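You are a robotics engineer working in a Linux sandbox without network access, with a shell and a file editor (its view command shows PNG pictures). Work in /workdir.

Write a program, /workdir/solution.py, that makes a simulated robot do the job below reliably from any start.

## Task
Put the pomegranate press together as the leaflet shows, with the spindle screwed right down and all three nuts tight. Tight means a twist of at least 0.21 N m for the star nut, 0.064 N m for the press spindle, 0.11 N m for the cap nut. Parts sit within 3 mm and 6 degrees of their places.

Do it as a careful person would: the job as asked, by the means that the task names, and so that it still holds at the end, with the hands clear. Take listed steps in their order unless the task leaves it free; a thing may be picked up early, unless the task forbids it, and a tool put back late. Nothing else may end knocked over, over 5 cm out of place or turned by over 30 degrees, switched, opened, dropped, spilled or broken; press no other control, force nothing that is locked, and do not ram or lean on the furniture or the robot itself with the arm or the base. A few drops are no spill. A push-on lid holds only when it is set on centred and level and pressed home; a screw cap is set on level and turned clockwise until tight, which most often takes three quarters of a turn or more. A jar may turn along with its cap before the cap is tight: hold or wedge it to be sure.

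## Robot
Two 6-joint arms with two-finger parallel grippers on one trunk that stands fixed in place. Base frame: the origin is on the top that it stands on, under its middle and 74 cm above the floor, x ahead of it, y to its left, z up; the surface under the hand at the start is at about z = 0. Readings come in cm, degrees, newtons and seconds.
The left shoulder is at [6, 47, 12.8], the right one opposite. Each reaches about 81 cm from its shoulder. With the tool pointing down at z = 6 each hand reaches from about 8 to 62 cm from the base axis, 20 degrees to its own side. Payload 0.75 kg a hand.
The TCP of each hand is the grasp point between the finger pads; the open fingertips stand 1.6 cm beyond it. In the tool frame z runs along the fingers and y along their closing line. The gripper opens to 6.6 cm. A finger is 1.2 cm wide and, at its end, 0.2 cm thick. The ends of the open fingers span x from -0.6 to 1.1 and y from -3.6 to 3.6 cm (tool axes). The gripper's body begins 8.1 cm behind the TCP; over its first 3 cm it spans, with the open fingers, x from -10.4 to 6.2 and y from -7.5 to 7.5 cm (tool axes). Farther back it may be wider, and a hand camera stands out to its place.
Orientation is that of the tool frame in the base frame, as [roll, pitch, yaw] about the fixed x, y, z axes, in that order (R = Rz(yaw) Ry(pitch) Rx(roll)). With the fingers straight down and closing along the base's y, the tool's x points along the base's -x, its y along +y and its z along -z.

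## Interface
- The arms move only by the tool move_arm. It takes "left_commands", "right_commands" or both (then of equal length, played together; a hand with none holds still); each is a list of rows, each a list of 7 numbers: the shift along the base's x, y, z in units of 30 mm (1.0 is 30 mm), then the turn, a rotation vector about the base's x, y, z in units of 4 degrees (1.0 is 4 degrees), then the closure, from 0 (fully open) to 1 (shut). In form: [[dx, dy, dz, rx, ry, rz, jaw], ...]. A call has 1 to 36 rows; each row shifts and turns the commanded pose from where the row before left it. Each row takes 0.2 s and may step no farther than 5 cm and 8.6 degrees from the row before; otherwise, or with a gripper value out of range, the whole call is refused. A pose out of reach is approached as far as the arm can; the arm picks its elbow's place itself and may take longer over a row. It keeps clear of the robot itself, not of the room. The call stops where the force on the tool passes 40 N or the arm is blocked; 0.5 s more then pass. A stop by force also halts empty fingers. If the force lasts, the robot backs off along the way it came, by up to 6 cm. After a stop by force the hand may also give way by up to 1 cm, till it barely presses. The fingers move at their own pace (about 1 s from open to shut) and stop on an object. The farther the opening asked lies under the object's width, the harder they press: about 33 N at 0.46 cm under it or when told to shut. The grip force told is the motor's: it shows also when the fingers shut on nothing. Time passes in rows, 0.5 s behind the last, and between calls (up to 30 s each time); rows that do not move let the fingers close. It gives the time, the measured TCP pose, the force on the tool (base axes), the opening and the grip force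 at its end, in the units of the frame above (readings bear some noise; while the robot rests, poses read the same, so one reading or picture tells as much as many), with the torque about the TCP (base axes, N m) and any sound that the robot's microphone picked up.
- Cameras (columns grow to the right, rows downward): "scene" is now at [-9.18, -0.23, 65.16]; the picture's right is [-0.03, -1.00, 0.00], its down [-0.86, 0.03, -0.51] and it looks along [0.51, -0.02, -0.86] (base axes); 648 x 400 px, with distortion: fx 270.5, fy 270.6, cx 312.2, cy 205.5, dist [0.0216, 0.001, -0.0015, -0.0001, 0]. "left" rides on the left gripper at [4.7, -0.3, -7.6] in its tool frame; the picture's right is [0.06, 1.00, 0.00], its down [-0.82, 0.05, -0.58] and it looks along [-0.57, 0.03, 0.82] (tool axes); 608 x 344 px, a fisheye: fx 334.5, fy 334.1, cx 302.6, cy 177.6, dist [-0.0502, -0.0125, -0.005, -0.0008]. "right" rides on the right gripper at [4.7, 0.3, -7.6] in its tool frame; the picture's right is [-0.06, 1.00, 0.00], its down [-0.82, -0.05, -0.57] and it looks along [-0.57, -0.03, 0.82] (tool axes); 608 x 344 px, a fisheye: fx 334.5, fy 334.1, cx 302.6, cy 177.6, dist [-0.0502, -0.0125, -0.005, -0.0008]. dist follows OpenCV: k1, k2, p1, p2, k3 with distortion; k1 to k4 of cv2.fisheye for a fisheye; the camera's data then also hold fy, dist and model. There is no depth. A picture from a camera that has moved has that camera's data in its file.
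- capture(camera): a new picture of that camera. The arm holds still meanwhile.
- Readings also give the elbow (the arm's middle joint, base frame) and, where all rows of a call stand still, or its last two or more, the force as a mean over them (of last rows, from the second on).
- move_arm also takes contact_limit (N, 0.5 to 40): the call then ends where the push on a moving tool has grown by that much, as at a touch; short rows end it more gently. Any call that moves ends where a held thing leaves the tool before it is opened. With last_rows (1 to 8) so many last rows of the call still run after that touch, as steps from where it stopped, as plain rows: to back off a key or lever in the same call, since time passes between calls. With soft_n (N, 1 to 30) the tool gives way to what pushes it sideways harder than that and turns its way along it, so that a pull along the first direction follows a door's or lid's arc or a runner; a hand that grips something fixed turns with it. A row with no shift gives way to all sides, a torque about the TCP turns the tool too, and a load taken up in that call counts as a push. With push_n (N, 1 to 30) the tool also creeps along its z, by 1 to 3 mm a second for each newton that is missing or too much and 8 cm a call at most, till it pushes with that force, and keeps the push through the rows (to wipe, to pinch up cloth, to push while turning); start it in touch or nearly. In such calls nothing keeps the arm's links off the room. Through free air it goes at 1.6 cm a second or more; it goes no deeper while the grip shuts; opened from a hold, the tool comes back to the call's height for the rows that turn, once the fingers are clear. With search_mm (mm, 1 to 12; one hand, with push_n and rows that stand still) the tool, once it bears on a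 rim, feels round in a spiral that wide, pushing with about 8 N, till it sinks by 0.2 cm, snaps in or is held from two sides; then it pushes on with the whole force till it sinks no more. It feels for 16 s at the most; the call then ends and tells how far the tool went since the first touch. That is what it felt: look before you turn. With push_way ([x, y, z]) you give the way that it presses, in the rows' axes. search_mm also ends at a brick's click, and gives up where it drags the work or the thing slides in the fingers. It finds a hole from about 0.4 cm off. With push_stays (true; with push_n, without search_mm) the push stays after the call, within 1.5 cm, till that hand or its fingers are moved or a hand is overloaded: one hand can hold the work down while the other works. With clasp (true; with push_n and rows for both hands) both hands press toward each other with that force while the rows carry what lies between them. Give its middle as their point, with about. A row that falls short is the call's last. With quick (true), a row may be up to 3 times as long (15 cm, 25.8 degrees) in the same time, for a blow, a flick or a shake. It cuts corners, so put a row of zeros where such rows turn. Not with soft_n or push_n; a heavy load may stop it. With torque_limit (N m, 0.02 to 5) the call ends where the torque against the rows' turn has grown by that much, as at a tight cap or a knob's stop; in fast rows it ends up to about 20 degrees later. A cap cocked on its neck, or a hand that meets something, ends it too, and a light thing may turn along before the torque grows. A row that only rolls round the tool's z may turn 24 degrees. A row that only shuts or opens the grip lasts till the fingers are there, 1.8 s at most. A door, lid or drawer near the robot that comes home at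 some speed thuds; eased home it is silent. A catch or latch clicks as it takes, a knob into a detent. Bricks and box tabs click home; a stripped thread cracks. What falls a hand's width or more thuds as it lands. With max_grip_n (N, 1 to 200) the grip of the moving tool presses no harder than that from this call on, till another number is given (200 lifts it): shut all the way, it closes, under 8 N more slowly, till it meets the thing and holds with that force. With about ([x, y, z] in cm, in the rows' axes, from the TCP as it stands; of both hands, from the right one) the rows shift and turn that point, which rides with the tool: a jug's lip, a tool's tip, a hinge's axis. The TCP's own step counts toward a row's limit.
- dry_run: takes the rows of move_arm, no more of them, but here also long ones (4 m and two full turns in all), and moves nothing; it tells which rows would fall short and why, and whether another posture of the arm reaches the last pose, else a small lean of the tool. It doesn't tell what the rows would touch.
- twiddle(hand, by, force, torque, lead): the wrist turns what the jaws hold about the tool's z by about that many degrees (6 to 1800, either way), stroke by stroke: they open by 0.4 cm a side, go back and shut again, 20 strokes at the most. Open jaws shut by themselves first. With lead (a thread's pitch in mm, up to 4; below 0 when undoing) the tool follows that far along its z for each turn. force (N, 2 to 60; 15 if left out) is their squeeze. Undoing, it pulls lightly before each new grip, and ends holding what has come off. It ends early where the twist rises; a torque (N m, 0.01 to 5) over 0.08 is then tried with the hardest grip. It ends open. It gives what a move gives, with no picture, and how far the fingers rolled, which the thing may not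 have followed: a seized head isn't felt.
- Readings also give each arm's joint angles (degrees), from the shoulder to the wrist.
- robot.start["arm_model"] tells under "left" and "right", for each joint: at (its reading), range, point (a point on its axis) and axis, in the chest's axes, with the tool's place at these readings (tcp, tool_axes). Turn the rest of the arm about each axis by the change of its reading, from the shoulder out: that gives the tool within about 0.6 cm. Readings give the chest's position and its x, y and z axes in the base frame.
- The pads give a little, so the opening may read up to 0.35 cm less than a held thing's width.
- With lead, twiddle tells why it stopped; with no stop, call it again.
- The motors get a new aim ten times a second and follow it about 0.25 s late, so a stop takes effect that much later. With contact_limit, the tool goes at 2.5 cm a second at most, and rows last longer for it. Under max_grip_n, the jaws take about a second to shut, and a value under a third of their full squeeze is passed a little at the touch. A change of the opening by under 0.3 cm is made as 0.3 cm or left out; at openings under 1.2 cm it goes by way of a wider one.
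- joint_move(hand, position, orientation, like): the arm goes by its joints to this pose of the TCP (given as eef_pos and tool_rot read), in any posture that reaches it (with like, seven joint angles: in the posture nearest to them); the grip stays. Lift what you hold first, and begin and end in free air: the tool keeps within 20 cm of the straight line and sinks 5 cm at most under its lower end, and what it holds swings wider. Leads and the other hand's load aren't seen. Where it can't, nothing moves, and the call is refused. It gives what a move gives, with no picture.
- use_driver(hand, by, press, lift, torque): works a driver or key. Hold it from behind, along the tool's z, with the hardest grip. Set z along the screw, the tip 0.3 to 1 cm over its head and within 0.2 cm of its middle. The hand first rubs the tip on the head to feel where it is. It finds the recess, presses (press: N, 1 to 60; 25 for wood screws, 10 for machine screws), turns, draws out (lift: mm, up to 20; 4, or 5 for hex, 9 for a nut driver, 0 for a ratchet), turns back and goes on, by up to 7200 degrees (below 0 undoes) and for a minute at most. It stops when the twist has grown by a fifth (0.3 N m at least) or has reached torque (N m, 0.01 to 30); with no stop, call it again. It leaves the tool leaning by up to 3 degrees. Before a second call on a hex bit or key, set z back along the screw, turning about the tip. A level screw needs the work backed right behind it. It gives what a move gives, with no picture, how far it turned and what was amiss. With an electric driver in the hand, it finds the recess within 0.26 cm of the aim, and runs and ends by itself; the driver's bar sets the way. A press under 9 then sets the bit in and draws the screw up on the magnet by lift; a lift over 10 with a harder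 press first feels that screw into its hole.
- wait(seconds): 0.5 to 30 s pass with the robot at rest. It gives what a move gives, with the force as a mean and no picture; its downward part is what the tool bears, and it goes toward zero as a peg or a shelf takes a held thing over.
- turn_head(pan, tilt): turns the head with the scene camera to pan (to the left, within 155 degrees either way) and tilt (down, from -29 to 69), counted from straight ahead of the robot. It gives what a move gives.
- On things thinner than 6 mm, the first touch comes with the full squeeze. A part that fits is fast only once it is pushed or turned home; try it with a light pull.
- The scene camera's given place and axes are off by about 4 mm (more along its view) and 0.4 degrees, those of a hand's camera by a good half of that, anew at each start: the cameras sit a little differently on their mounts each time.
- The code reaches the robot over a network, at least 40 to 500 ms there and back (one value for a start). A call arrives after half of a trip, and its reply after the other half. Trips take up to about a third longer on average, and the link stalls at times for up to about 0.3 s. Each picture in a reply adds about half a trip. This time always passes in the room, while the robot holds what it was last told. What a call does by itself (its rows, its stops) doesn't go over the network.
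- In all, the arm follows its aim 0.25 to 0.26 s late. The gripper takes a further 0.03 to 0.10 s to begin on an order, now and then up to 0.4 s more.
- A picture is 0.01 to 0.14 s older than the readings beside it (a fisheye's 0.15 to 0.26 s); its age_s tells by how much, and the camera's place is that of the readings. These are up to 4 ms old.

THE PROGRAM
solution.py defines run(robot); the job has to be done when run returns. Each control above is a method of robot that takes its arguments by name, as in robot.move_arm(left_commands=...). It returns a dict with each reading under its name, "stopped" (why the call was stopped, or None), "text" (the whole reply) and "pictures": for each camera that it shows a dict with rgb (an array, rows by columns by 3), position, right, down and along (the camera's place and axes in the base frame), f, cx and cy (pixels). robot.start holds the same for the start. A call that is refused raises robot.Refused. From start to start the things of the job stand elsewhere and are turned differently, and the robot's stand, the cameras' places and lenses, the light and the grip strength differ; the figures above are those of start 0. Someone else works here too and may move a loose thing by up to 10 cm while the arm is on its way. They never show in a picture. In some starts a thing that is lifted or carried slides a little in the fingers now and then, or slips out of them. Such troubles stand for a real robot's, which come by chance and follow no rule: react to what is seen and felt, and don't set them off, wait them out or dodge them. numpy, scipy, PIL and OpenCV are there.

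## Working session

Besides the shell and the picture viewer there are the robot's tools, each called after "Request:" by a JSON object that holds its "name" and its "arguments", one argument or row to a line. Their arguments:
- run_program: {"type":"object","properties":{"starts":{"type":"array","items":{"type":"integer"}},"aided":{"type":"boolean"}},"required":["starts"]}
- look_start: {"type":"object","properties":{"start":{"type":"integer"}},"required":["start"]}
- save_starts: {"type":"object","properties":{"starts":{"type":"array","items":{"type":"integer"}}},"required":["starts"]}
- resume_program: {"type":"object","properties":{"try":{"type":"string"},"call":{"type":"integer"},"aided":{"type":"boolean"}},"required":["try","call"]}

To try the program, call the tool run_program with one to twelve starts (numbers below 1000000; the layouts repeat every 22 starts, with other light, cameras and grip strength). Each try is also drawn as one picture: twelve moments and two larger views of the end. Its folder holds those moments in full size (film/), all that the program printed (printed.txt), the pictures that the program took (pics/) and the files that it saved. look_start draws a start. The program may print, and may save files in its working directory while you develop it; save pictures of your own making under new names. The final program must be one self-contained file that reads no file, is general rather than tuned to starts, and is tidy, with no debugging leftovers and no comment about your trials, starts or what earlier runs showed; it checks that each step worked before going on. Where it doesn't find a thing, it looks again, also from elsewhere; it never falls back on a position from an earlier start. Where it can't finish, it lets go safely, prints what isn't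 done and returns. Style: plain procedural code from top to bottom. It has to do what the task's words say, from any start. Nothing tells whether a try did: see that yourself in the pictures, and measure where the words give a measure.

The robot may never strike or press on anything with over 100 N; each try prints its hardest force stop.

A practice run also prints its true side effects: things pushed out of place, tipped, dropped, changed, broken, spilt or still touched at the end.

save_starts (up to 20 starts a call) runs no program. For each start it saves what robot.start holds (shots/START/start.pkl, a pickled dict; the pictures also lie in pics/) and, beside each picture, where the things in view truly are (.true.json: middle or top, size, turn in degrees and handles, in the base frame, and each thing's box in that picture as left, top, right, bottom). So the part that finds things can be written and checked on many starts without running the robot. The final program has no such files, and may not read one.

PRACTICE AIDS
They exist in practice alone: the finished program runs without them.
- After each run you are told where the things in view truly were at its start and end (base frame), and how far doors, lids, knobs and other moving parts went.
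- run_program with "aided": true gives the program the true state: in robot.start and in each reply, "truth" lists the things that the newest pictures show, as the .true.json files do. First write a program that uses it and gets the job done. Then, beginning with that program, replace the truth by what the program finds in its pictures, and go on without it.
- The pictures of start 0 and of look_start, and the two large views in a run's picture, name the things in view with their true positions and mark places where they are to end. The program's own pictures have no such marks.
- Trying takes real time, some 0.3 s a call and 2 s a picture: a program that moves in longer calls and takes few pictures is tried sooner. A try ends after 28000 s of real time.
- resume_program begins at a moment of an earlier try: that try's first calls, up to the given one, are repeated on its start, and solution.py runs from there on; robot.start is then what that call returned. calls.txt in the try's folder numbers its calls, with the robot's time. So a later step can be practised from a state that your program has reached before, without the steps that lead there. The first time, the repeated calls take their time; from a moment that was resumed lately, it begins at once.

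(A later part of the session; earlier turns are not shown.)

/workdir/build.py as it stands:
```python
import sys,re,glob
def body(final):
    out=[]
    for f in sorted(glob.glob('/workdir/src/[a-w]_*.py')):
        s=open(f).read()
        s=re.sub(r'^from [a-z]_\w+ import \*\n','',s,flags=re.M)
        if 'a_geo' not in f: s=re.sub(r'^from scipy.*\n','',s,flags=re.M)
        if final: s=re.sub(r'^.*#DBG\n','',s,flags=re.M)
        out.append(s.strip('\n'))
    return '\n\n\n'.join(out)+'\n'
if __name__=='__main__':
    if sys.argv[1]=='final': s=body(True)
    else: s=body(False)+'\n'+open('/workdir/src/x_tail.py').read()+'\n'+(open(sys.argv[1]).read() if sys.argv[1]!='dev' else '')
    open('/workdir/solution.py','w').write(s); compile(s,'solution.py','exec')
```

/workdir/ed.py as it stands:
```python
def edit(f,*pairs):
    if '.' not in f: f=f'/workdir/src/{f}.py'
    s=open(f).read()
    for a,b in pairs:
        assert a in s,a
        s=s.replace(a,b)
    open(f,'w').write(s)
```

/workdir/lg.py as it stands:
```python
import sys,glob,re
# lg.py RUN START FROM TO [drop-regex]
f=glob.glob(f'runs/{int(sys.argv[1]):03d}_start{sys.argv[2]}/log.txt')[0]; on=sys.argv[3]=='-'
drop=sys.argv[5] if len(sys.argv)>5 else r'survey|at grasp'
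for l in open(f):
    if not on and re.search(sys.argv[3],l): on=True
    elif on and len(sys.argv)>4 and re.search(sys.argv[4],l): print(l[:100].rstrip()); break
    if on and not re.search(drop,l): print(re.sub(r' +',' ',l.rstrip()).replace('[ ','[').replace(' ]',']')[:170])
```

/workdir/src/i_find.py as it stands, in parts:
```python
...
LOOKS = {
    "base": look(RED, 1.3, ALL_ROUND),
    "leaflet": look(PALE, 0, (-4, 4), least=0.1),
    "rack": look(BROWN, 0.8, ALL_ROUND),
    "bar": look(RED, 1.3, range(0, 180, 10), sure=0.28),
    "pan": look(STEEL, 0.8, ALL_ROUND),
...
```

```bash
cd /workdir; cat > ed1.py <<'EOF'
from ed import edit
edit('j_take',
("""    \"\"\"Fits a loose part to a new picture; it counts as lost if it isn't there. Glare may hide its colour.\"\"\"""",
 """    \"\"\"Fits a loose part to a new picture; it counts as lost if it isn't there.

    Glare, or the fingers' shade once they are round it, may hide its colour.\"\"\""""),
("""    if match < (LOOKS[thing.kind].sure if radius > 1 else 0.12) or (match * colour < 0.03 and match < 0.45):
""","""    wrong_colour = match * colour < 0.03 and match < 0.45 and radius > 0.5
    if match < (LOOKS[thing.kind].sure if radius > 1 else 0.12) or wrong_colour:
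"""),
("""    if not max(spec.width - (0.6 if thing.kind == "star" else 0.37), 0.1) < arm.gap < spec.width + 0.35:
""","""    give = 0.6 if thing.kind == "star" else 0.52 if spec.width > 4 else 0.37
    if not max(spec.width - give, 0.1) < arm.gap < spec.width + 0.35:
"""))
EOF
PYTHONPATH=/workdir python ed1.py; python lg.py 047 405 '== bar' '== washer 2' | cut -c1-200 | head -70; python lg.py 047 407 '== star 2' '== spindle' | cut -c1-200 | head -30
```

```text
== bar call 398 shot 96 t=937.3
 grasp 1.97
 look 0.37 0.8 [-0.54 -0.21 0.02] 0
 look 0.37 0.8 [0.01 0.01 0.04] 0
 look 0.37 0.79 [-0.04 -0. 0.07] 0
 gap 1.46 20.1
 held 0.34 14 [-0.01 -0.01 0.02 -0.02 -0.03 0.78]
 line up 0.42 [0.46 -0.01 1.28 -1.23 -179.97 -0.03]
 held 0.31 14 [0. -0. 0. -0. -0. 0.07]
 est-true (mid) [0.06 0.07 -0.07] tilt 0.3 1.0 yaw
 down 0.8 0.13 1.2 [-0.03 0.05] [-3.2, -3.9, -1.3]
 held 0.39 40 [-0. -0. 0. -0. -0.3 0.07]
 line up 0.4 [0.45 -0.01 1.27 1.44 179.73 0.03]
 held 0.36 2 [-0. 0. 0. -0. -0. -0.25]
 est-true (mid) [0.03 0.05 -0.08] tilt 0.1 1.0 yaw
 down 0.8 0.13 0.66 [-0.04 0.02] [-4.1, -6.0, 0.0]
 held 0.23 45 [0.05 -0. 0.01 -0.06 -29.96 0.22]
 threaded 0.23 [-0.9 -0.9] 31.4 | true [-6.84 -0.03 18.3] tilt 5 yaw 176 base [36.2 -13.9 -98.]
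 held 0.35 40 [-0.01 0.01 0.04 0.01 -0.02 -1.16]
Trouble: the washer 1 does not sit in the fingers as it should.
 ? call 435 shot 105 t 1022.0 est [36.39 -7.05 20.76] [([37.1, -7.0, 20.8], 5), ([48.1, -51.5, 1.6], 0)]
 held 0.44 40 [0. -0.01 -0.28 0.01 0.03 2.22]
 grasp 2.45
 look 0.31 0.76 [-0.27 0.04 0.03] 0
 look 0.37 0.69 [0.07 -0. 0.01] 0
 look 0.26 0.75 [0.02 0.01 0.01] 0
 gap 1.41 19.7
 held 0.36 14 [-0. -0. -0. -0. 0. -0.02]
 line up 0.37 [0.45 -0. 1.3 0.03 -179.97 -0.]
 held 0.32 14 [0.01 -0. -0.01 0. -0. -0.05]
 est-true (mid) [0.04 0.1 0.04] tilt 0.1 0.0 yaw
 down 0.8 0.13 0.87 [0.03 0.06] [-5.4, -7.7, -3.3]
 held 0.29 40 [0.02 -0. 0. -0.01 0.39 -0.05]
 threaded 0.29 [-0.63 -0.63] 1.4 | true [-6.82 -0.12 18.3] tilt 2 yaw -169 base [36.2 -13.9 -98.]
 down 0.3 0 0.3 [0.09 0.01] [6.9, 8.8, 2.9]
 held 0.18 45 [0. 0. 0. 0. -0.01 0.02]
 threaded 0.18 [-1.2 -1.2] 0.2 | true [-6.82 -0.12 17.7] tilt 1 yaw -169 base [36.2 -13.9 -98.]
 seated 0.42@0.01 0.41@0.08 0.23@0.53 [0.05 -0.09] | true [-6.82 -0.12 17.6] tilt 0 yaw -169 base [36.2 -13.9 -98.]
== washer 1 call 480 shot 115 t=1127.8
 grasp 1.98
 look 0.39 0.8 [-0.35 -0.11 0.] 0
 look 0.37 0.8 [-0.06 0.02 0.03] 0
 look 0.38 0.79 [-0.02 -0.02 0.09] 0
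 gap 1.46 20.3
 held 0.36 14 [-0.01 -0.01 0.02 -0.02 -0.03 0.93]
 line up 0.43 [0.46 -0.01 1.28 -1.46 -179.5 -0.02]
 held 0.29 14 [-0. -0. 0. 0. -0. 0.2]
 est-true (mid) [0.01 -0.03 -0.11] tilt 0.6 1.0 yaw
 down 0.8 0.13 0.7 [-0.03 0.02] [-2.5, -3.2, -1.0]
 held 0.29 40 [0.03 -0. -0.01 -0.11 -39.94 0.26]
 threaded 0.29 [-0.88 -0.88] 41.3 | true [6.69 0.06 18.3] tilt 2 yaw -110 base [36.2 -13.9 -98.]
 held 0.38 40 [-0.02 0. -0.01 -0.01 -0.04 -0.49]
Trouble: the washer 2 does not sit in the fingers as it should.
 ? call 504 shot 122 t 1185.2 est [34.45 -20.67 20.85] [([37.0, -7.1, 17.6], 0), ([35.3, -20.6, 21.0], 2)]
 held 0.41 40 [-0. -0. -0.03 -0.01 0.04 0.61]
 grasp 2.45
 look 0.32 0.76 [-0.25 -0.01 0.03] 0
 look 0.41 0.68 [0.07 -0.01 0.01] 0
 look 0.27 0.75 [-0.03 0.02 0.01] 0
 gap 1.41 19.9
 held 0.28 14 [0.01 -0. -0.03 0.01 0.02 -0.72]
 line up 0.4 [0.44 -0. 1.33 1.14 -179.92 0.01]
 held 0.2 19 [0. 0.01 -0.02 0. 0.01 -0.3]
 est-true (mid) [0.02 -0.05 0.01] tilt 0.3 0.0 yaw
 down 0.8 0.13 0.85 [0.07 -0.03] [-3.8, -4.1, 1.6]
 held 0.25 40 [-0. -0.01 0. 0.01 -0.14 0.79]
 threaded 0.25 [-0.65 -0.65] 2.1 | true [6.69 -0.03 18.3] tilt 3 yaw 39 base [36.2 -13.9 -98.]
 down 0.3 0 0.16 [-0.03 0.01] [5.0, 4.0, 2.3]
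 held 0.21 45 [0.01 -0.01 0.01 0. -0. 0.88]
 threaded 0.21 [-1.32 -1.32] 0.2 | true [6.78 0.08 17.6] tilt 1 yaw 39 base [36.2 -13.9 -98.]
== star 2 call 706 shot 145 t=1629.7
 grasp -9
 handover right 2.31 (1.13, array([10.17, -14.5]))
 spindle 0.84 [58.99 -21.25 1.3] 55
 look 0.23 0.57 [0.23 0.16 0.05] -1
 look 0.09 0.22 [0.46 -0.21 0.02] 0
Trouble: the spindle is not where it was seen.
 ? call 720 shot 148 t 1673.5 est [56.91 -24.4 1.35] [([58.6, -25.0, 1.3], 90)]
 sweep ['spindle'] {}
 sweep ['spindle'] {}
 sweep ['spindle'] {'spindle': 0.15}
 spindle 0.7 [60.5 -22.41 1.3] 59
 grasp -9
 handover right 2.45 (1.13, array([10.17, -14.5]))
 spindle 0.79 [60.51 -22.38 1.3] 60
 look 0.31 0.43 [0.12 0.09 -0.] 0
 look 0.36 0.42 [0.01 -0. 0.07] -1
 gap 1.1 32.9
 held 0.26 104 [-0.01 -0.01 -0.06 0.01 0.1 -3.91]
 spindle 0.91 [13.59 -12.75 1.3] 29
 look 0.33 0.66 [0.2 0.1 0.01] 4
 look 0.31 0.68 [0.01 -0.01 0.04] 176
 gap 2.45 33.4
 held 0.44 56 [-0.02 0.04 -0.01 -0.09 0.18 24.09]
 line up 0.41 [0.32 0.04 0.89 -28.25 -132.08 11.67]
 held 0.41 56 [0.01 -0. -0. 0.03 0.11 0.63]
 est-true (mid) [0.06 0.12 -0.] tilt 0.7 1.0 yaw
 down 3.0 0.13 2.93 [-0.01 0.14] [-1.9, -1.1, -0.5]
 held 0.42 8 [0.02 -0.01 -0. -0.09 0.06 1.37]
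 threaded 0.42 [-0.77 -0.77] 2.2 | true [0.02 -0.13 16.7] tilt 2 yaw -164 base [36.2 -17.5 -87.]
```

```bash
cd /workdir; cat both.sh; time sh both.sh ghost.py 2>&1 | tail -30; python build.py dev; wc -l solution.py
```

```text
(OMP_NUM_THREADS=1 python $1 'range(0,11)' $2 > v/a.txt 2>&1 & OMP_NUM_THREADS=1 python $1 'range(11,22)' $2 > v/b.txt 2>&1; wait); cat v/a.txt v/b.txt
0 21 1398 ['pan -9 l1.58(0.2 ', 'plunger -9 l2.0(1.6 ', 'spindle -9 r2.09(1.1 ', 'grip -9 r1.52(5.6 ']
1 25 1342 ['pan -0.58 l1.74(0.2 ', 'disc -9 l2.41(5.4 ', 'washer 1 0.27 r-9(1.6 ']
2 14 1256 ['grip -9 r1.43(5.6 ']
3 13 1234 ['plunger -9 l2.0(1.6 ']
4 13 1231 ['pan -9 l1.64(0.2 ']
5 26 1327 ['pan -0.6 l1.65(0.2 ', 'spindle 0.09 r2.04(1.1 ', 'grip -9 r1.74(5.6 ']
6 13 1271 ['pan -9 l1.68(0.2 ']
7 13 1308 ["DRAG cup [' -6.8 [-2.  0.  0.']-1.6", 'disc -9 l2.41(5.4 ', 'grip -9 r1.4(5.6 ']
8 15 1357 ['disc -9 l2.41(5.4 ', 'basket -9 l3.0(0.2 ', 'plunger -9 l2.0(1.6 ']
9 12 1222 ['spindle -9 r2.23(1.1 ']
10 15 1318 ['pan -9 l1.69(0.2 ', 'disc -9 l2.41(5.4 ']
11 15 1283 ['pan -9 l1.69(0.2 ', 'grip -9 r1.43(5.6 ']
12 20 1384 ["DRAG cup [' -6.8 [-6. -3.  0.']-1.5", 'pan -9 l1.64(0.2 ', 'spindle -9 r2.1(1.1 ', 'grip -9 r1.43(5.6 ']
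13 24 1463 ["DRAG cup [' -6.8 [-2. -2.  0.']-1.6", 'pan -9 l1.74(0.2 ', 'disc -9 l2.41(5.4 ', 'plunger -9 l2.0(1.6 ', 'spindle -9 r2.19(2.6 ']
14 26 1341 ['pan -0.79 l1.69(0.2 ', 'spindle 0.14 r2.29(1.1 ', 'grip -9 r1.63(5.6 ']
15 20 1450 ["DRAG cup [' -6.8 [-3. -3.  0.']-1.6", 'pan -9 l1.66(0.2 ', 'disc -9 l2.41(5.4 ', 'plunger -9 l2.0(1.6 ', 'cap -9 r1.43(2.2 ']
16 30 1451 ["DRAG cup [' -6.8 [-3. -5.  0.']-1.5", 'pan -9 l1.7(0.2 ', 'disc -9 l2.41(5.4 ', 'plunger -9 l2.0(1.6 ', 'spindle -9 r0.36(1.1 ']
17 14 1318 ['pan -0.58 l1.69(0.2 ', 'disc -9 l2.41(5.4 ']
18 16 1382 ["DRAG cup [' -6.8 [-1. -4.  0.']-1.5", 'pan -9 l1.69(0.2 ', 'disc -9 l2.41(5.4 ', 'grip -9 r1.42(5.6 ']
19 13 1319 ['pan -9 l1.68(0.2 ', 'disc -9 l2.41(5.4 ']
20 19 1425 ["DRAG cup [' 6.8 [-4. -8.  0.']-0.4", 'pan -9 l1.66(0.2 ', 'disc -9 l2.41(5.4 ', 'spindle -9 r2.29(2.6 ']
21 14 1289 ['disc -9 l2.41(5.4 ', 'cap -9 r1.12(2.2 ']
2906 solution.py
real	3m36.536s
user	6m32.031s
sys	0m1.039s
```

Request:
{"name": "run_program", "arguments": {
  "starts": [400,605,614,532,564,502,411,412,413,415,417,418],
  "aided": true
}}

```text
start 400: the program ran to its end; ended at 2272 s after 927 calls; force stops 0; side effects: none; picture: runs/055_start400/film.png
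truly, at the start (base frame, cm): press base middle [32.6, -15.2, 9.5], turned -92.0 degrees; juice cup middle [46.7, -14.4, 2.0], turned 2.0 degrees; seed catcher middle [24.6, -48.4, 1.0], turned -151.0 degrees; juice pan middle [43.1, 9.3, 0.8], turned -92.0 degrees; drain disc middle [22.9, 1.6, 0.6], turned 164.0 degrees; press basket middle [17.1, -11.4, 2.8], turned 79.0 degrees; press plunger middle [18.7, 19.1, 2.9], turned -30.0 degrees; spacer tube middle [46.5, -29.5, 5.3], turned -90.0 degrees; spacer tube middle [46.5, -34.5, 5.3], turned -90.0 degrees; crossbar middle [34.0, -39.2, 0.9], turned -95.0 degrees; washer middle [46.4, -45.3, 1.7], turned -90.0 degrees; washer middle [46.4, -49.9, 1.7], turned -90.0 degrees; hand grip middle [22.9, -37.0, 0.6], turned 144.0 degrees; star nut middle [39.8, -30.4, 0.9], turned 88.0 degrees; star nut middle [39.9, -36.3, 0.9], turned 97.0 degrees; press spindle middle [56.6, -45.1, 1.3], turned -55.0 degrees
truly, at the end (base frame, cm): press base middle [32.6, -15.2, 9.5], turned -92.0 degrees; juice cup middle [27.5, -15.0, 3.4], turned -122.0 degrees; seed catcher middle [27.4, -15.0, 4.7], turned 102.0 degrees; juice pan middle [34.4, -15.3, 7.0], turned -92.0 degrees; press basket middle [35.9, -15.4, 9.4], turned 125.0 degrees; press plunger middle [35.9, -15.4, 10.7], turned -137.0 degrees; spacer tube middle [36.2, -8.5, 11.2], turned 95.0 degrees; spacer tube middle [35.8, -22.2, 11.2], turned -47.0 degrees; crossbar middle [36.0, -15.4, 16.7], turned 87.0 degrees; washer middle [36.2, -8.5, 17.6], turned -55.0 degrees; washer middle [35.6, -22.1, 17.6], turned -85.0 degrees; hand grip middle [35.9, -15.3, 20.4], turned -164.0 degrees; star nut middle [35.7, -22.1, 18.6], turned 30.0 degrees; star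 nut middle [36.2, -8.6, 18.6], turned -81.0 degrees; press spindle middle [35.9, -15.4, 17.9], turned 101.0 degrees; cap nut middle [35.9, -15.4, 21.9], turned -85.0 degrees
['== cap call 926 shot 173 t=2263.9'] ['The press is put together.']

start 605: the program ran to its end; ended at 2794 s after 1105 calls; force stops 0; side effects: none; picture: runs/055_start605/film.png
truly, at the start (base frame, cm): press base middle [32.8, -17.7, 9.5], turned -87.0 degrees; juice cup middle [29.3, -38.6, 2.0], turned -146.0 degrees; seed catcher middle [17.8, -9.3, 1.0], turned -103.0 degrees; juice pan middle [44.2, 10.2, 0.8], turned 77.0 degrees; drain disc middle [28.2, -3.7, 0.6], turned 177.0 degrees; press basket middle [29.3, 5.7, 2.8], turned 114.0 degrees; press plunger middle [30.0, 17.3, 2.9], turned -78.0 degrees; spacer tube middle [47.8, -30.2, 5.3], turned -90.0 degrees; spacer tube middle [47.8, -35.2, 5.3], turned -90.0 degrees; crossbar middle [46.5, -18.3, 0.9], turned 86.0 degrees; washer middle [47.7, -46.0, 1.7], turned -90.0 degrees; washer middle [47.7, -50.6, 1.7], turned -90.0 degrees; hand grip middle [21.1, -45.0, 0.6], turned 180.0 degrees; star nut middle [36.1, -31.3, 0.9], turned -69.0 degrees; star nut middle [36.1, -37.1, 0.9], turned 88.0 degrees; press spindle middle [65.3, -25.8, 1.3], turned 54.0 degrees
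truly, at the end (base frame, cm): press base middle [32.7, -17.7, 9.5], turned -86.0 degrees; juice cup middle [27.7, -18.1, 3.4], turned -112.0 degrees; seed catcher middle [27.7, -18.0, 4.7], turned -125.0 degrees; juice pan middle [34.5, -17.6, 7.0], turned -86.0 degrees; press basket middle [36.0, -17.5, 9.4], turned 163.0 degrees; press plunger middle [36.1, -17.5, 10.7], turned -165.0 degrees; spacer tube middle [35.6, -10.8, 11.2], turned 87.0 degrees; spacer tube middle [36.5, -24.3, 11.2], turned -124.0 degrees; crossbar middle [36.0, -17.4, 16.7], turned -86.0 degrees; washer middle [35.6, -10.7, 17.6], turned -5.0 degrees; washer middle [36.5, -24.3, 17.6], turned 85.0 degrees; hand grip middle [36.0, -17.5, 20.4], turned -116.0 degrees; star nut middle [35.6, -10.7, 18.6], turned 160.0 degrees; star nut middle [36.6, -24.3, 18.6], turned -31.0 degrees; press spindle middle [36.0, -17.4, 17.9], turned -119.0 degrees; cap nut middle [36.0, -17.4, 21.9], turned -81.0 degrees
['== cap call 1104 shot 198 t=2786.3'] ['Trouble: the pan slipped out of the fingers.', 'Trouble: the pan slipped out of the fingers.', 'Trouble: the washer 2 does not sit in the fingers as it should.', 'The press is put together.']

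start 614: the program ran to its end; ended at 2123 s after 974 calls; force stops 0; side effects: none; picture: runs/055_start614/film.png
truly, at the start (base frame, cm): press base middle [39.1, -8.9, 9.5], turned -1.0 degrees; juice cup middle [17.7, -17.0, 2.0], turned -96.0 degrees; seed catcher middle [21.6, -42.2, 1.0], turned -157.0 degrees; juice pan middle [41.3, 19.8, 0.8], turned 63.0 degrees; drain disc middle [7.3, 16.6, 0.6], turned -9.0 degrees; press basket middle [23.4, -5.6, 2.8], turned -63.0 degrees; press plunger middle [18.5, 5.3, 2.9], turned 140.0 degrees; spacer tube middle [46.5, -24.5, 5.3], turned -90.0 degrees; spacer tube middle [46.5, -29.5, 5.3], turned -90.0 degrees; crossbar middle [14.9, -31.6, 0.9], turned -18.0 degrees; washer middle [46.4, -40.3, 1.7], turned -90.0 degrees; washer middle [46.4, -44.9, 1.7], turned -90.0 degrees; hand grip middle [32.3, -35.9, 0.6], turned 154.0 degrees; star nut middle [29.7, -23.4, 0.9], turned 85.0 degrees; star nut middle [36.2, -26.9, 0.9], turned 79.0 degrees; press spindle middle [60.0, -32.7, 1.3], turned -177.0 degrees
truly, at the end (base frame, cm): press base middle [35.2, -12.1, 9.5], turned -29.0 degrees; juice cup middle [32.9, -16.5, 3.4], turned -22.0 degrees; seed catcher middle [32.9, -16.6, 4.7], turned 41.0 degrees; juice pan middle [36.1, -10.4, 7.0], turned -29.0 degrees; drain disc middle [36.8, -9.0, 7.2], turned -7.0 degrees; press basket middle [36.7, -9.1, 9.4], turned -122.0 degrees; press plunger middle [36.8, -9.1, 10.7], turned 157.0 degrees; spacer tube middle [30.8, -5.9, 11.2], turned 137.0 degrees; spacer tube middle [42.7, -12.5, 11.2], turned 24.0 degrees; crossbar middle [36.8, -9.1, 16.7], turned 151.0 degrees; washer middle [30.9, -5.9, 17.6], turned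 25.0 degrees; hand grip middle [36.8, -9.0, 20.4], turned 93.0 degrees; star nut middle [42.8, -12.4, 18.6], turned 149.0 degrees; star nut middle [30.9, -5.9, 18.6], turned -11.0 degrees; press spindle middle [36.8, -9.1, 17.9], turned -89.0 degrees; cap nut middle [36.8, -9.1, 21.9], turned 168.0 degrees
['== cap call 973 shot 175 t=2115.0'] ['The press is put together.']

start 532: the program ran to its end; ended at 2444 s after 938 calls; force stops 0; side effects: none; picture: runs/055_start532/film.png
truly, at the start (base frame, cm): press base middle [32.6, -15.2, 9.5], turned -92.0 degrees; juice cup middle [46.7, -14.3, 2.0], turned 2.0 degrees; seed catcher middle [24.6, -48.4, 1.0], turned -151.0 degrees; juice pan middle [43.1, 9.3, 0.8], turned -92.0 degrees; drain disc middle [22.9, 1.6, 0.6], turned 164.0 degrees; press basket middle [17.1, -11.4, 2.8], turned 79.0 degrees; press plunger middle [18.7, 19.1, 2.9], turned -30.0 degrees; spacer tube middle [46.5, -29.5, 5.3], turned -90.0 degrees; spacer tube middle [46.5, -34.5, 5.3], turned -90.0 degrees; crossbar middle [34.0, -39.1, 0.9], turned -95.0 degrees; washer middle [46.5, -45.3, 1.7], turned -90.0 degrees; hand grip middle [22.9, -37.0, 0.6], turned 144.0 degrees; star nut middle [39.8, -30.4, 0.9], turned 88.0 degrees; star nut middle [39.9, -36.3, 0.9], turned 97.0 degrees; press spindle middle [56.6, -45.1, 1.3], turned -55.0 degrees; cap nut middle [33.6, -51.1, 0.9], turned 158.0 degrees
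truly, at the end (base frame, cm): press base middle [32.6, -15.2, 9.5], turned -93.0 degrees; juice cup middle [27.6, -15.0, 3.4], turned -165.0 degrees; seed catcher middle [27.6, -14.9, 4.7], turned -93.0 degrees; juice pan middle [34.4, -15.3, 7.0], turned -93.0 degrees; press basket middle [35.8, -15.3, 9.4], turned -142.0 degrees; press plunger middle [35.8, -15.3, 10.7], turned -123.0 degrees; spacer tube middle [36.4, -8.6, 11.2], turned -41.0 degrees; spacer tube middle [35.7, -22.2, 11.2], turned 57.0 degrees; crossbar middle [36.0, -15.4, 16.7], turned 87.0 degrees; washer middle [36.4, -8.6, 17.6], turned 124.0 degrees; washer middle [35.6, -22.2, 17.6], turned 29.0 degrees; hand grip middle [36.0, -15.4, 20.4], turned -168.0 degrees; star nut middle [36.3, -8.6, 18.6], turned -56.0 degrees; star nut middle [35.6, -22.2, 18.6], turned -165.0 degrees; press spindle middle [36.0, -15.4, 17.9], turned 17.0 degrees; cap nut middle [36.0, -15.4, 21.9], turned 15.0 degrees
['== cap call 937 shot 170 t=2435.1'] ['The press is put together.']

start 564: the program ran to its end; ended at 1947 s after 917 calls; force stops 0; side effects: none; picture: runs/055_start564/film.png
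truly, at the start (base frame, cm): press base middle [29.3, -16.6, 9.5], turned -95.0 degrees; juice cup middle [59.5, -45.9, 2.0], turned 108.0 degrees; seed catcher middle [16.8, -32.3, 1.0], turned 19.0 degrees; juice pan middle [41.8, 6.8, 0.8], turned 68.0 degrees; drain disc middle [14.4, -9.8, 0.6], turned -43.0 degrees; press basket middle [26.3, 2.6, 2.8], turned -103.0 degrees; press plunger middle [25.7, 17.9, 2.9], turned 34.0 degrees; spacer tube middle [46.4, -29.5, 5.3], turned -90.0 degrees; spacer tube middle [46.4, -34.5, 5.3], turned -90.0 degrees; crossbar middle [30.0, -36.2, 0.9], turned -76.0 degrees; washer middle [46.4, -45.3, 1.7], turned -90.0 degrees; washer middle [46.4, -49.9, 1.7], turned -90.0 degrees; hand grip middle [20.6, -46.7, 0.6], turned -101.0 degrees; star nut middle [45.7, -12.8, 0.9], turned -16.0 degrees; star nut middle [45.9, -23.8, 0.9], turned -144.0 degrees; press spindle middle [52.3, -35.4, 1.3], turned 46.0 degrees
truly, at the end (base frame, cm): press base middle [29.3, -16.6, 9.5], turned -96.0 degrees; juice cup middle [24.4, -16.0, 3.4], turned 158.0 degrees; seed catcher middle [24.4, -16.1, 4.7], turned -66.0 degrees; juice pan middle [31.2, -16.8, 7.0], turned -96.0 degrees; drain disc middle [32.8, -17.0, 7.2], turned -97.0 degrees; press basket middle [32.8, -17.0, 9.4], turned 30.0 degrees; press plunger middle [32.8, -16.9, 10.7], turned 131.0 degrees; spacer tube middle [33.4, -10.2, 11.2], turned 122.0 degrees; spacer tube middle [32.0, -23.7, 11.2], turned -168.0 degrees; crossbar middle [32.6, -17.0, 16.7], turned 84.0 degrees; hand grip middle [32.7, -17.0, 20.4], turned 17.0 degrees; star nut middle [32.1, -23.7, 18.6], turned -108.0 degrees; star nut middle [33.4, -10.1, 18.6], turned -139.0 degrees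; cap nut middle [32.6, -17.0, 21.9], turned 177.0 degrees; glazed scallop middle [27.5, 47.2, 1.4], turned 90.0 degrees; oil cruet middle [21.0, -66.0, 3.8], turned -90.0 degrees
['== cap call 916 shot 172 t=1939.7'] ['The press is put together.']

start 502: the program ran to its end; ended at 2311 s after 944 calls; force stops 0; side effects: none; picture: runs/055_start502/film.png
truly, at the start (base frame, cm): press base middle [30.3, -7.0, 9.5], turned -83.0 degrees; juice cup middle [26.2, -24.3, 2.0], turned 99.0 degrees; seed catcher middle [8.5, -16.0, 1.0], turned -143.0 degrees; juice pan middle [45.0, 13.3, 0.8], turned 95.0 degrees; drain disc middle [30.4, 27.5, 0.6], turned 94.0 degrees; press basket middle [24.4, 8.1, 2.8], turned -83.0 degrees; press plunger middle [14.4, 16.0, 2.9], turned 140.0 degrees; spacer tube middle [46.5, -24.5, 5.3], turned -90.0 degrees; spacer tube middle [46.5, -29.5, 5.3], turned -90.0 degrees; crossbar middle [46.7, -6.1, 0.9], turned 115.0 degrees; washer middle [46.5, -40.3, 1.7], turned -90.0 degrees; washer middle [46.5, -44.9, 1.7], turned -90.0 degrees; hand grip middle [20.9, -45.6, 0.6], turned -127.0 degrees; star nut middle [49.5, -18.7, 0.9], turned -129.0 degrees; star nut middle [39.2, -37.9, 0.9], turned 111.0 degrees; press spindle middle [61.0, -32.8, 1.3], turned -10.0 degrees
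truly, at the end (base frame, cm): press base middle [28.9, -10.1, 9.5], turned -71.0 degrees; juice cup middle [24.2, -11.7, 3.4], turned -170.0 degrees; seed catcher middle [24.2, -11.8, 4.7], turned -104.0 degrees; juice pan middle [30.6, -9.5, 7.0], turned -72.0 degrees; drain disc middle [32.1, -9.0, 7.2], turned -112.0 degrees; press basket middle [32.1, -9.0, 9.4], turned 70.0 degrees; press plunger middle [32.0, -9.1, 10.7], turned 114.0 degrees; spacer tube middle [30.0, -2.6, 11.2], turned 71.0 degrees; spacer tube middle [34.3, -15.4, 11.2], turned -49.0 degrees; crossbar middle [32.2, -9.0, 16.7], turned 109.0 degrees; washer middle [30.0, -2.6, 17.6], turned -6.0 degrees; hand grip middle [32.2, -9.0, 20.4], turned 96.0 degrees; star nut middle [34.3, -15.5, 18.6], turned -162.0 degrees; star nut middle [29.9, -2.6, 18.6], turned -1.0 degrees; cap nut middle [32.2, -9.0, 21.9], turned 18.0 degrees; glazed scallop middle [27.4, 52.2, 1.4], turned 90.0 degrees
['== cap call 943 shot 174 t=2301.9'] ['The press is put together.']

start 411: the program ran to its end; ended at 2436 s after 979 calls; force stops 0; side effects: none; picture: runs/055_start411/film.png
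truly, at the start (base frame, cm): press base middle [27.9, -6.2, 9.5], turned -103.0 degrees; juice cup middle [42.6, -3.3, 2.0], turned -5.0 degrees; seed catcher middle [19.3, -25.4, 1.0], turned -88.0 degrees; juice pan middle [36.7, 18.0, 0.8], turned 66.0 degrees; drain disc middle [18.8, 18.1, 0.6], turned -51.0 degrees; press basket middle [12.0, 7.5, 2.8], turned -173.0 degrees; press plunger middle [19.3, 30.7, 2.9], turned 76.0 degrees; spacer tube middle [41.5, -24.5, 5.3], turned -90.0 degrees; spacer tube middle [41.5, -29.5, 5.3], turned -90.0 degrees; crossbar middle [52.4, -28.7, 0.9], turned -81.0 degrees; washer middle [41.4, -40.3, 1.7], turned -90.0 degrees; washer middle [41.4, -44.9, 1.7], turned -90.0 degrees; hand grip middle [23.6, -49.9, 0.6], turned -51.0 degrees; star nut middle [30.5, -28.9, 0.9], turned 112.0 degrees; star nut middle [33.0, -35.0, 0.9], turned -15.0 degrees; press spindle middle [41.4, -35.0, 4.9], turned -90.0 degrees
truly, at the end (base frame, cm): press base middle [26.1, -9.3, 9.5], turned -101.0 degrees; juice cup middle [21.1, -8.3, 3.4], turned 104.0 degrees; seed catcher middle [21.1, -8.3, 4.7], turned -87.0 degrees; juice pan middle [27.9, -9.6, 7.0], turned -101.0 degrees; press basket middle [29.4, -9.9, 9.4], turned -63.0 degrees; press plunger middle [29.4, -9.9, 10.7], turned -84.0 degrees; spacer tube middle [30.7, -3.3, 11.2], turned 72.0 degrees; spacer tube middle [28.1, -16.6, 11.2], turned -139.0 degrees; crossbar middle [29.4, -9.9, 16.7], turned -101.0 degrees; hand grip middle [29.4, -9.9, 20.4], turned 45.0 degrees; star nut middle [28.2, -16.6, 18.6], turned 144.0 degrees; star nut middle [30.7, -3.2, 18.6], turned -61.0 degrees; cap nut middle [29.4, -9.9, 21.9], turned -112.0 degrees; tasting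 pick middle [40.3, 53.4, 4.3], turned -90.0 degrees; tasting pick middle [40.3, 48.9, 4.3], turned -90.0 degrees; glazed scallop middle [22.4, 52.2, 1.4], turned 90.0 degrees
['== cap call 978 shot 177 t=2427.2'] ['The press is put together.']

start 412: the program ran to its end; ended at 2230 s after 1026 calls; force stops 0; side effects: none; picture: runs/055_start412/film.png
truly, at the start (base frame, cm): press base middle [32.0, -6.1, 9.5], turned -93.0 degrees; juice cup middle [17.9, -15.3, 2.0], turned 14.0 degrees; seed catcher middle [51.1, -45.8, 1.0], turned -8.0 degrees; juice pan middle [34.2, 13.1, 0.8], turned -179.0 degrees; drain disc middle [10.2, 25.2, 0.6], turned -34.0 degrees; press basket middle [17.4, 14.0, 2.8], turned 107.0 degrees; press plunger middle [34.5, 26.9, 2.9], turned 16.0 degrees; spacer tube middle [48.7, -17.5, 5.3], turned -89.0 degrees; spacer tube middle [48.8, -22.5, 5.3], turned -89.0 degrees; crossbar middle [22.7, -31.4, 0.9], turned 58.0 degrees; washer middle [49.0, -33.3, 1.7], turned -89.0 degrees; washer middle [49.0, -37.9, 1.7], turned -89.0 degrees; hand grip middle [23.5, -44.5, 0.6], turned 177.0 degrees; star nut middle [37.2, -33.6, 0.9], turned -5.0 degrees; star nut middle [36.6, -39.2, 0.9], turned -27.0 degrees; press spindle middle [53.0, -29.8, 1.3], turned -44.0 degrees
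truly, at the end (base frame, cm): press base middle [29.5, -11.6, 9.5], turned -82.0 degrees; juice cup middle [24.5, -12.3, 3.4], turned 23.0 degrees; seed catcher middle [24.6, -12.2, 4.7], turned -90.0 degrees; juice pan middle [31.3, -11.4, 7.0], turned -82.0 degrees; press basket middle [32.9, -11.2, 9.4], turned -103.0 degrees; press plunger middle [32.9, -11.1, 10.7], turned 83.0 degrees; spacer tube middle [32.0, -4.4, 11.2], turned 75.0 degrees; spacer tube middle [33.8, -17.8, 11.2], turned -37.0 degrees; crossbar middle [32.8, -11.2, 16.7], turned 98.0 degrees; hand grip middle [32.8, -11.2, 20.4], turned -140.0 degrees; star nut middle [33.8, -17.8, 18.6], turned 142.0 degrees; star nut middle [32.0, -4.4, 18.6], turned 178.0 degrees; cap nut middle [32.8, -11.2, 21.9], turned 116.0 degrees; tasting pick middle [40.3, 53.4, 4.3], turned -90.0 degrees; tasting pick middle [40.3, 48.9, 4.3], turned -90.0 degrees; tasting pick middle [40.3, 44.4, 4.3], turned -90.0 degrees
['== cap call 1025 shot 182 t=2222.7'] ['The press is put together.']

start 413: the program ran to its end; ended at 2735 s after 1023 calls; force stops 0; side effects: none; picture: runs/055_start413/film.png
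truly, at the start (base frame, cm): press base middle [32.1, -15.0, 9.5], turned -90.0 degrees; juice cup middle [55.1, -22.6, 2.0], turned 33.0 degrees; seed catcher middle [45.5, -18.4, 1.0], turned 102.0 degrees; juice pan middle [36.6, 8.6, 0.8], turned 53.0 degrees; drain disc middle [37.7, 29.1, 0.6], turned 152.0 degrees; press basket middle [14.1, -7.4, 2.8], turned 9.0 degrees; press plunger middle [17.8, 7.1, 2.9], turned -91.0 degrees; spacer tube middle [50.7, -30.2, 5.3], turned -96.0 degrees; spacer tube middle [50.2, -35.2, 5.3], turned -96.0 degrees; crossbar middle [34.8, -39.5, 0.9], turned -88.0 degrees; washer middle [49.0, -46.0, 1.7], turned -96.0 degrees; washer middle [48.6, -50.5, 1.7], turned -96.0 degrees; hand grip middle [22.6, -32.5, 0.6], turned -131.0 degrees; star nut middle [41.7, -31.8, 0.9], turned 79.0 degrees; star nut middle [35.7, -27.8, 0.9], turned 95.0 degrees; press spindle middle [49.6, -40.7, 4.9], turned -96.0 degrees
truly, at the end (base frame, cm): press base middle [32.3, -14.8, 9.5], turned -92.0 degrees; juice cup middle [27.4, -14.6, 3.4], turned -45.0 degrees; seed catcher middle [27.5, -14.6, 4.7], turned 148.0 degrees; juice pan middle [34.3, -14.9, 7.0], turned -92.0 degrees; drain disc middle [35.8, -15.0, 7.2], turned -76.0 degrees; press basket middle [35.8, -15.1, 9.4], turned -160.0 degrees; press plunger middle [35.8, -15.0, 10.7], turned -65.0 degrees; spacer tube middle [36.0, -8.2, 11.2], turned -70.0 degrees; spacer tube middle [35.5, -21.8, 11.2], turned -116.0 degrees; crossbar middle [35.8, -14.9, 16.7], turned 88.0 degrees; washer middle [35.5, -21.7, 17.6], turned -100.0 degrees; hand grip middle [35.8, -14.9, 20.4], turned 0.0 degrees; star nut middle [35.5, -21.7, 18.6], turned -180.0 degrees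; star nut middle [36.0, -8.1, 18.6], turned -15.0 degrees; press spindle middle [35.8, -14.9, 17.9], turned -1.0 degrees; cap nut middle [35.8, -14.9, 21.9], turned 15.0 degrees
['== cap call 1022 shot 182 t=2726.2'] ['Trouble: the washer 2 is not where it was seen.', 'Trouble: the grip does not go over the square.', 'Trouble: the grip is not where it was seen.', 'The press is put together.']

start 415: the program ran to its end; ended at 2308 s after 1006 calls; force stops 0; side effects: none; picture: runs/055_start415/film.png
truly, at the start (base frame, cm): press base middle [29.3, -9.9, 9.5], turned -1.0 degrees; juice cup middle [43.1, -11.7, 2.0], turned -78.0 degrees; seed catcher middle [22.3, -28.2, 1.0], turned 72.0 degrees; juice pan middle [39.2, 16.8, 0.8], turned -86.0 degrees; drain disc middle [12.7, 15.6, 0.6], turned -31.0 degrees; press basket middle [10.9, -7.5, 2.8], turned -159.0 degrees; press plunger middle [24.4, 20.0, 2.9], turned 120.0 degrees; spacer tube middle [41.5, -24.5, 5.3], turned -90.0 degrees; spacer tube middle [41.5, -29.5, 5.3], turned -90.0 degrees; crossbar middle [29.4, -31.5, 0.9], turned -90.0 degrees; washer middle [41.4, -40.3, 1.7], turned -90.0 degrees; washer middle [41.4, -44.9, 1.7], turned -90.0 degrees; hand grip middle [12.7, -24.1, 0.6], turned -30.0 degrees; star nut middle [41.8, -18.4, 0.9], turned -174.0 degrees; star nut middle [34.3, -39.8, 0.9], turned -92.0 degrees; press spindle middle [47.6, -29.8, 1.3], turned -119.0 degrees
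truly, at the end (base frame, cm): press base middle [29.3, -10.0, 9.5], turned -2.0 degrees; juice cup middle [29.1, -15.0, 3.4], turned 55.0 degrees; seed catcher middle [29.2, -14.9, 4.7], turned -73.0 degrees; juice pan middle [29.4, -8.1, 7.0], turned -2.0 degrees; drain disc middle [29.5, -6.6, 7.2], turned -12.0 degrees; press basket middle [29.5, -6.6, 9.4], turned 155.0 degrees; press plunger middle [29.5, -6.6, 10.7], turned 177.0 degrees; spacer tube middle [22.6, -6.3, 11.2], turned 139.0 degrees; spacer tube middle [36.3, -6.9, 11.2], turned -85.0 degrees; crossbar middle [29.5, -6.6, 16.7], turned -2.0 degrees; hand grip middle [29.5, -6.6, 20.4], turned 115.0 degrees; star nut middle [22.6, -6.4, 18.6], turned 180.0 degrees; star nut middle [36.2, -6.9, 18.6], turned -81.0 degrees; press spindle middle [29.5, -6.6, 17.9], turned -61.0 degrees; cap nut middle [29.5, -6.6, 21.9], turned 99.0 degrees; tasting pick middle [40.3, 53.4, 4.3], turned -90.0 degrees
['== cap call 1005 shot 182 t=2299.2'] ['Trouble: the grip slipped out of the fingers.', 'The press is put together.']

start 417: the program ran to its end; ended at 2664 s after 997 calls; force stops 0; side effects: none; picture: runs/055_start417/film.png
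truly, at the start (base frame, cm): press base middle [29.5, -15.7, 9.5], turned 174.0 degrees; juice cup middle [4.8, -28.5, 2.0], turned -121.0 degrees; seed catcher middle [48.9, -25.1, 1.0], turned 90.0 degrees; juice pan middle [34.3, 6.0, 0.8], turned -178.0 degrees; drain disc middle [25.8, 23.7, 0.6], turned -145.0 degrees; press basket middle [17.7, 0.1, 2.8], turned -67.0 degrees; press plunger middle [11.4, 16.6, 2.9], turned 91.0 degrees; spacer tube middle [41.5, -29.5, 5.3], turned -90.0 degrees; spacer tube middle [41.5, -34.5, 5.3], turned -90.0 degrees; crossbar middle [14.8, -18.8, 0.9], turned 97.0 degrees; washer middle [41.4, -45.3, 1.7], turned -90.0 degrees; washer middle [41.4, -49.9, 1.7], turned -90.0 degrees; hand grip middle [20.3, -36.8, 0.6], turned 120.0 degrees; star nut middle [33.2, -29.5, 0.9], turned 95.0 degrees; star nut middle [32.2, -39.9, 0.9], turned -88.0 degrees; press spindle middle [49.2, -46.8, 1.3], turned 93.0 degrees
truly, at the end (base frame, cm): press base middle [29.5, -15.7, 9.5], turned 174.0 degrees; juice cup middle [30.0, -10.6, 3.4], turned -138.0 degrees; seed catcher middle [30.1, -10.6, 4.7], turned 177.0 degrees; juice pan middle [29.3, -17.4, 7.0], turned 174.0 degrees; press basket middle [29.1, -19.0, 9.4], turned 114.0 degrees; press plunger middle [29.1, -19.0, 10.7], turned 60.0 degrees; spacer tube middle [35.8, -19.7, 11.2], turned -68.0 degrees; spacer tube middle [22.3, -18.3, 11.2], turned -81.0 degrees; crossbar middle [29.1, -19.0, 16.7], turned -5.0 degrees; hand grip middle [20.3, -36.8, 0.6], turned 120.0 degrees; star nut middle [33.2, -29.5, 0.9], turned 95.0 degrees; star nut middle [32.2, -39.9, 0.9], turned -88.0 degrees; press spindle middle [49.2, -46.8, 1.3], turned 93.0 degrees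; cap nut middle [18.5, -43.7, 0.9], turned -71.0 degrees; tasting pick middle [40.3, 48.4, 4.3], turned -90.0 degrees; tasting pick middle [40.3, 43.9, 4.3], turned -90.0 degrees
['== washer 1 call 403 shot 101 t=878.8'] ['Trouble: the washer 2 slipped out of the fingers.', 'Trouble: the washer 2 is not on its seat.', 'Trouble: the washer 2 is not to be found.', 'Trouble: the washer 2 is not to be found.', 'Trouble: the washer 2 is not to be found.', 'Trouble: the washer 2 is not to be found.', 'Trouble: the washer 2 is not to be found.', 'Trouble: the washer 2 is not to be found.']

start 418: the program ran to its end; ended at 2190 s after 1011 calls; force stops 0; side effects: none; picture: runs/055_start418/film.png
truly, at the start (base frame, cm): press base middle [27.1, -10.0, 9.5], turned -90.0 degrees; juice cup middle [42.8, -11.2, 2.0], turned 121.0 degrees; seed catcher middle [11.7, -17.1, 1.0], turned 45.0 degrees; juice pan middle [37.5, 13.5, 0.8], turned 110.0 degrees; drain disc middle [12.8, -6.9, 0.6], turned -10.0 degrees; press basket middle [17.8, 7.4, 2.8], turned 115.0 degrees; press plunger middle [20.3, 29.2, 2.9], turned 85.0 degrees; spacer tube middle [41.4, -24.5, 5.3], turned -90.0 degrees; spacer tube middle [41.4, -29.5, 5.3], turned -90.0 degrees; crossbar middle [44.0, -52.0, 0.9], turned -2.0 degrees; washer middle [41.4, -40.3, 1.7], turned -90.0 degrees; washer middle [41.4, -44.9, 1.7], turned -90.0 degrees; hand grip middle [21.9, -46.6, 0.6], turned -102.0 degrees; star nut middle [40.6, -18.2, 0.9], turned 133.0 degrees; star nut middle [35.2, -32.5, 0.9], turned 90.0 degrees; press spindle middle [45.8, -38.2, 1.3], turned 1.0 degrees
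truly, at the end (base frame, cm): press base middle [27.0, -10.0, 9.5], turned -90.0 degrees; juice cup middle [22.1, -10.0, 3.4], turned 19.0 degrees; seed catcher middle [22.0, -10.0, 4.7], turned 180.0 degrees; juice pan middle [29.0, -9.9, 7.0], turned -90.0 degrees; press basket middle [30.5, -10.0, 9.4], turned 119.0 degrees; press plunger middle [30.5, -9.9, 10.7], turned 10.0 degrees; spacer tube middle [30.5, -3.2, 11.2], turned 67.0 degrees; spacer tube middle [30.4, -16.8, 11.2], turned 107.0 degrees; crossbar middle [30.4, -9.9, 16.7], turned 90.0 degrees; hand grip middle [30.4, -10.0, 20.4], turned -13.0 degrees; star nut middle [30.4, -16.8, 18.6], turned -21.0 degrees; star nut middle [30.4, -3.2, 18.6], turned 113.0 degrees; cap nut middle [30.4, -9.9, 21.9], turned 138.0 degrees; tasting pick middle [40.3, 53.4, 4.3], turned -90.0 degrees; tasting pick middle [40.3, 48.9, 4.3], turned -90.0 degrees; tasting pick middle [40.3, 44.4, 4.3], turned -90.0 degrees
['== cap call 1010 shot 184 t=2182.1'] ['Trouble: the pan is not where it was seen.', 'The press is put together.']
```

```bash
cd /workdir; python lg.py 055 417 '== washer 1' 'zzzz' | cut -c1-220 | head -70
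```

```text
== washer 1 call 403 shot 101 t=878.8
 grasp 1.99
 look 0.44 0.8 [0.24 0.03 0.02] 0
 look 0.4 0.8 [-0.06 -0.02 0.04] 0
 look 0.4 0.77 [0. 0.01 0.09] 0
 gap 1.45 19.8
 held 0.49 14 [-0.01 -0.01 0.02 -0.01 -0.02 -0.11]
 line up 0.44 [0.46 -0.01 1.28 -0.18 179.91 0.01]
 held 0.48 14 [-0.01 -0. 0.01 -0.02 -0.01 -0.06]
 est-true (mid) [-0.05 0.09 -0.09] tilt 0.4 1.0 yaw
 down 0.8 0.13 0.89 [0.04 -0.06] [-3.6, -4.0, 3.9]
 held 0.28 40 [-0.03 -0. -0.01 -0.01 59.91 -0.02]
 threaded 0.28 [-0.64 -0.64] 57.8 | true [7.21 -0.24 19.2] tilt 90 yaw 105 base [29.1 -19.1 174.]
 !! 425 move_arm stopped in row 6 (right hand): the held thing left the tool; the commanded pose is now the measured one ['heard: thud']
Trouble: the washer 2 slipped out of the fingers.
 ? call 425 shot 107 t 924.7 est [21.98 -18. 18.11] [([36.0, -19.7, 17.6], 0), ([22.0, -18.1, 19.2], 90)]
 seated 0.00@0.00 0.00@0.60 0.00@1.20 [0. 0.]
 seated 0.13@0.26 0.13@0.49 0.12@0.88 [-0.04 0.02]
 seated 0.14@-0.02 0.16@1.11 0.13@0.94 [-0.03 -0.09] | true [-6.78 -0.09 17.6] tilt 0 yaw -142 base [29.1 -19.1 174.]
 seated 0.16@0.34 0.17@0.45 0.12@0.86 [0.01 0.02] | true [-6.78 -0.09 17.6] tilt 0 yaw -142 base [29.1 -19.1 174.]
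Trouble: the washer 2 is not on its seat.
 ? call 437 shot 112 t 958.9 est [21.99 -18.08 17.89] [([35.9, -19.7, 17.6], 0), ([19.2, 4.6, 0.7], 90)]
 sweep ['washer 2'] {}
 sweep ['washer 2'] {}
 sweep ['washer 2'] {}
 sweep ['washer 2'] {}
 sweep ['washer 2'] {}
 sweep ['washer 2'] {}
 sweep ['washer 2'] {}
 sweep ['washer 2'] {}
 sweep ['washer 2'] {}
 sweep ['washer 2'] {}
 sweep ['washer 2'] {}
 sweep ['washer 2'] {}
 sweep ['washer 2'] {}
 sweep ['washer 2'] {}
 sweep ['washer 2'] {}
 sweep ['washer 2'] {}
 sweep ['washer 2'] {}
 sweep ['washer 2'] {}
 sweep ['washer 2'] {}
 sweep ['washer 2'] {}
 sweep ['washer 2'] {}
 sweep ['washer 2'] {}
 sweep ['washer 2'] {}
 sweep ['washer 2'] {}
 sweep ['washer 2'] {}
 sweep ['washer 2'] {}
 sweep ['washer 2'] {}
 sweep ['washer 2'] {}
Trouble: the washer 2 is not to be found.
 ? call 508 shot 142 t 1177.3 est [21.99 -18.08 17.89] [([19.2, 4.6, 0.7], 90), ([19.2, 4.6, 0.7], 90)]
 sweep ['washer 2'] {}
 sweep ['washer 2'] {}
 sweep ['washer 2'] {}
 sweep ['washer 2'] {}
 sweep ['washer 2'] {}
 sweep ['washer 2'] {}
 sweep ['washer 2'] {}
 sweep ['washer 2'] {}
 sweep ['washer 2'] {}
 sweep ['washer 2'] {}
 sweep ['washer 2'] {}
 sweep ['washer 2'] {}
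 sweep ['washer 2'] {}
 sweep ['washer 2'] {}
 sweep ['washer 2'] {}
 sweep ['washer 2'] {}
 sweep ['washer 2'] {}
 sweep ['washer 2'] {}
```

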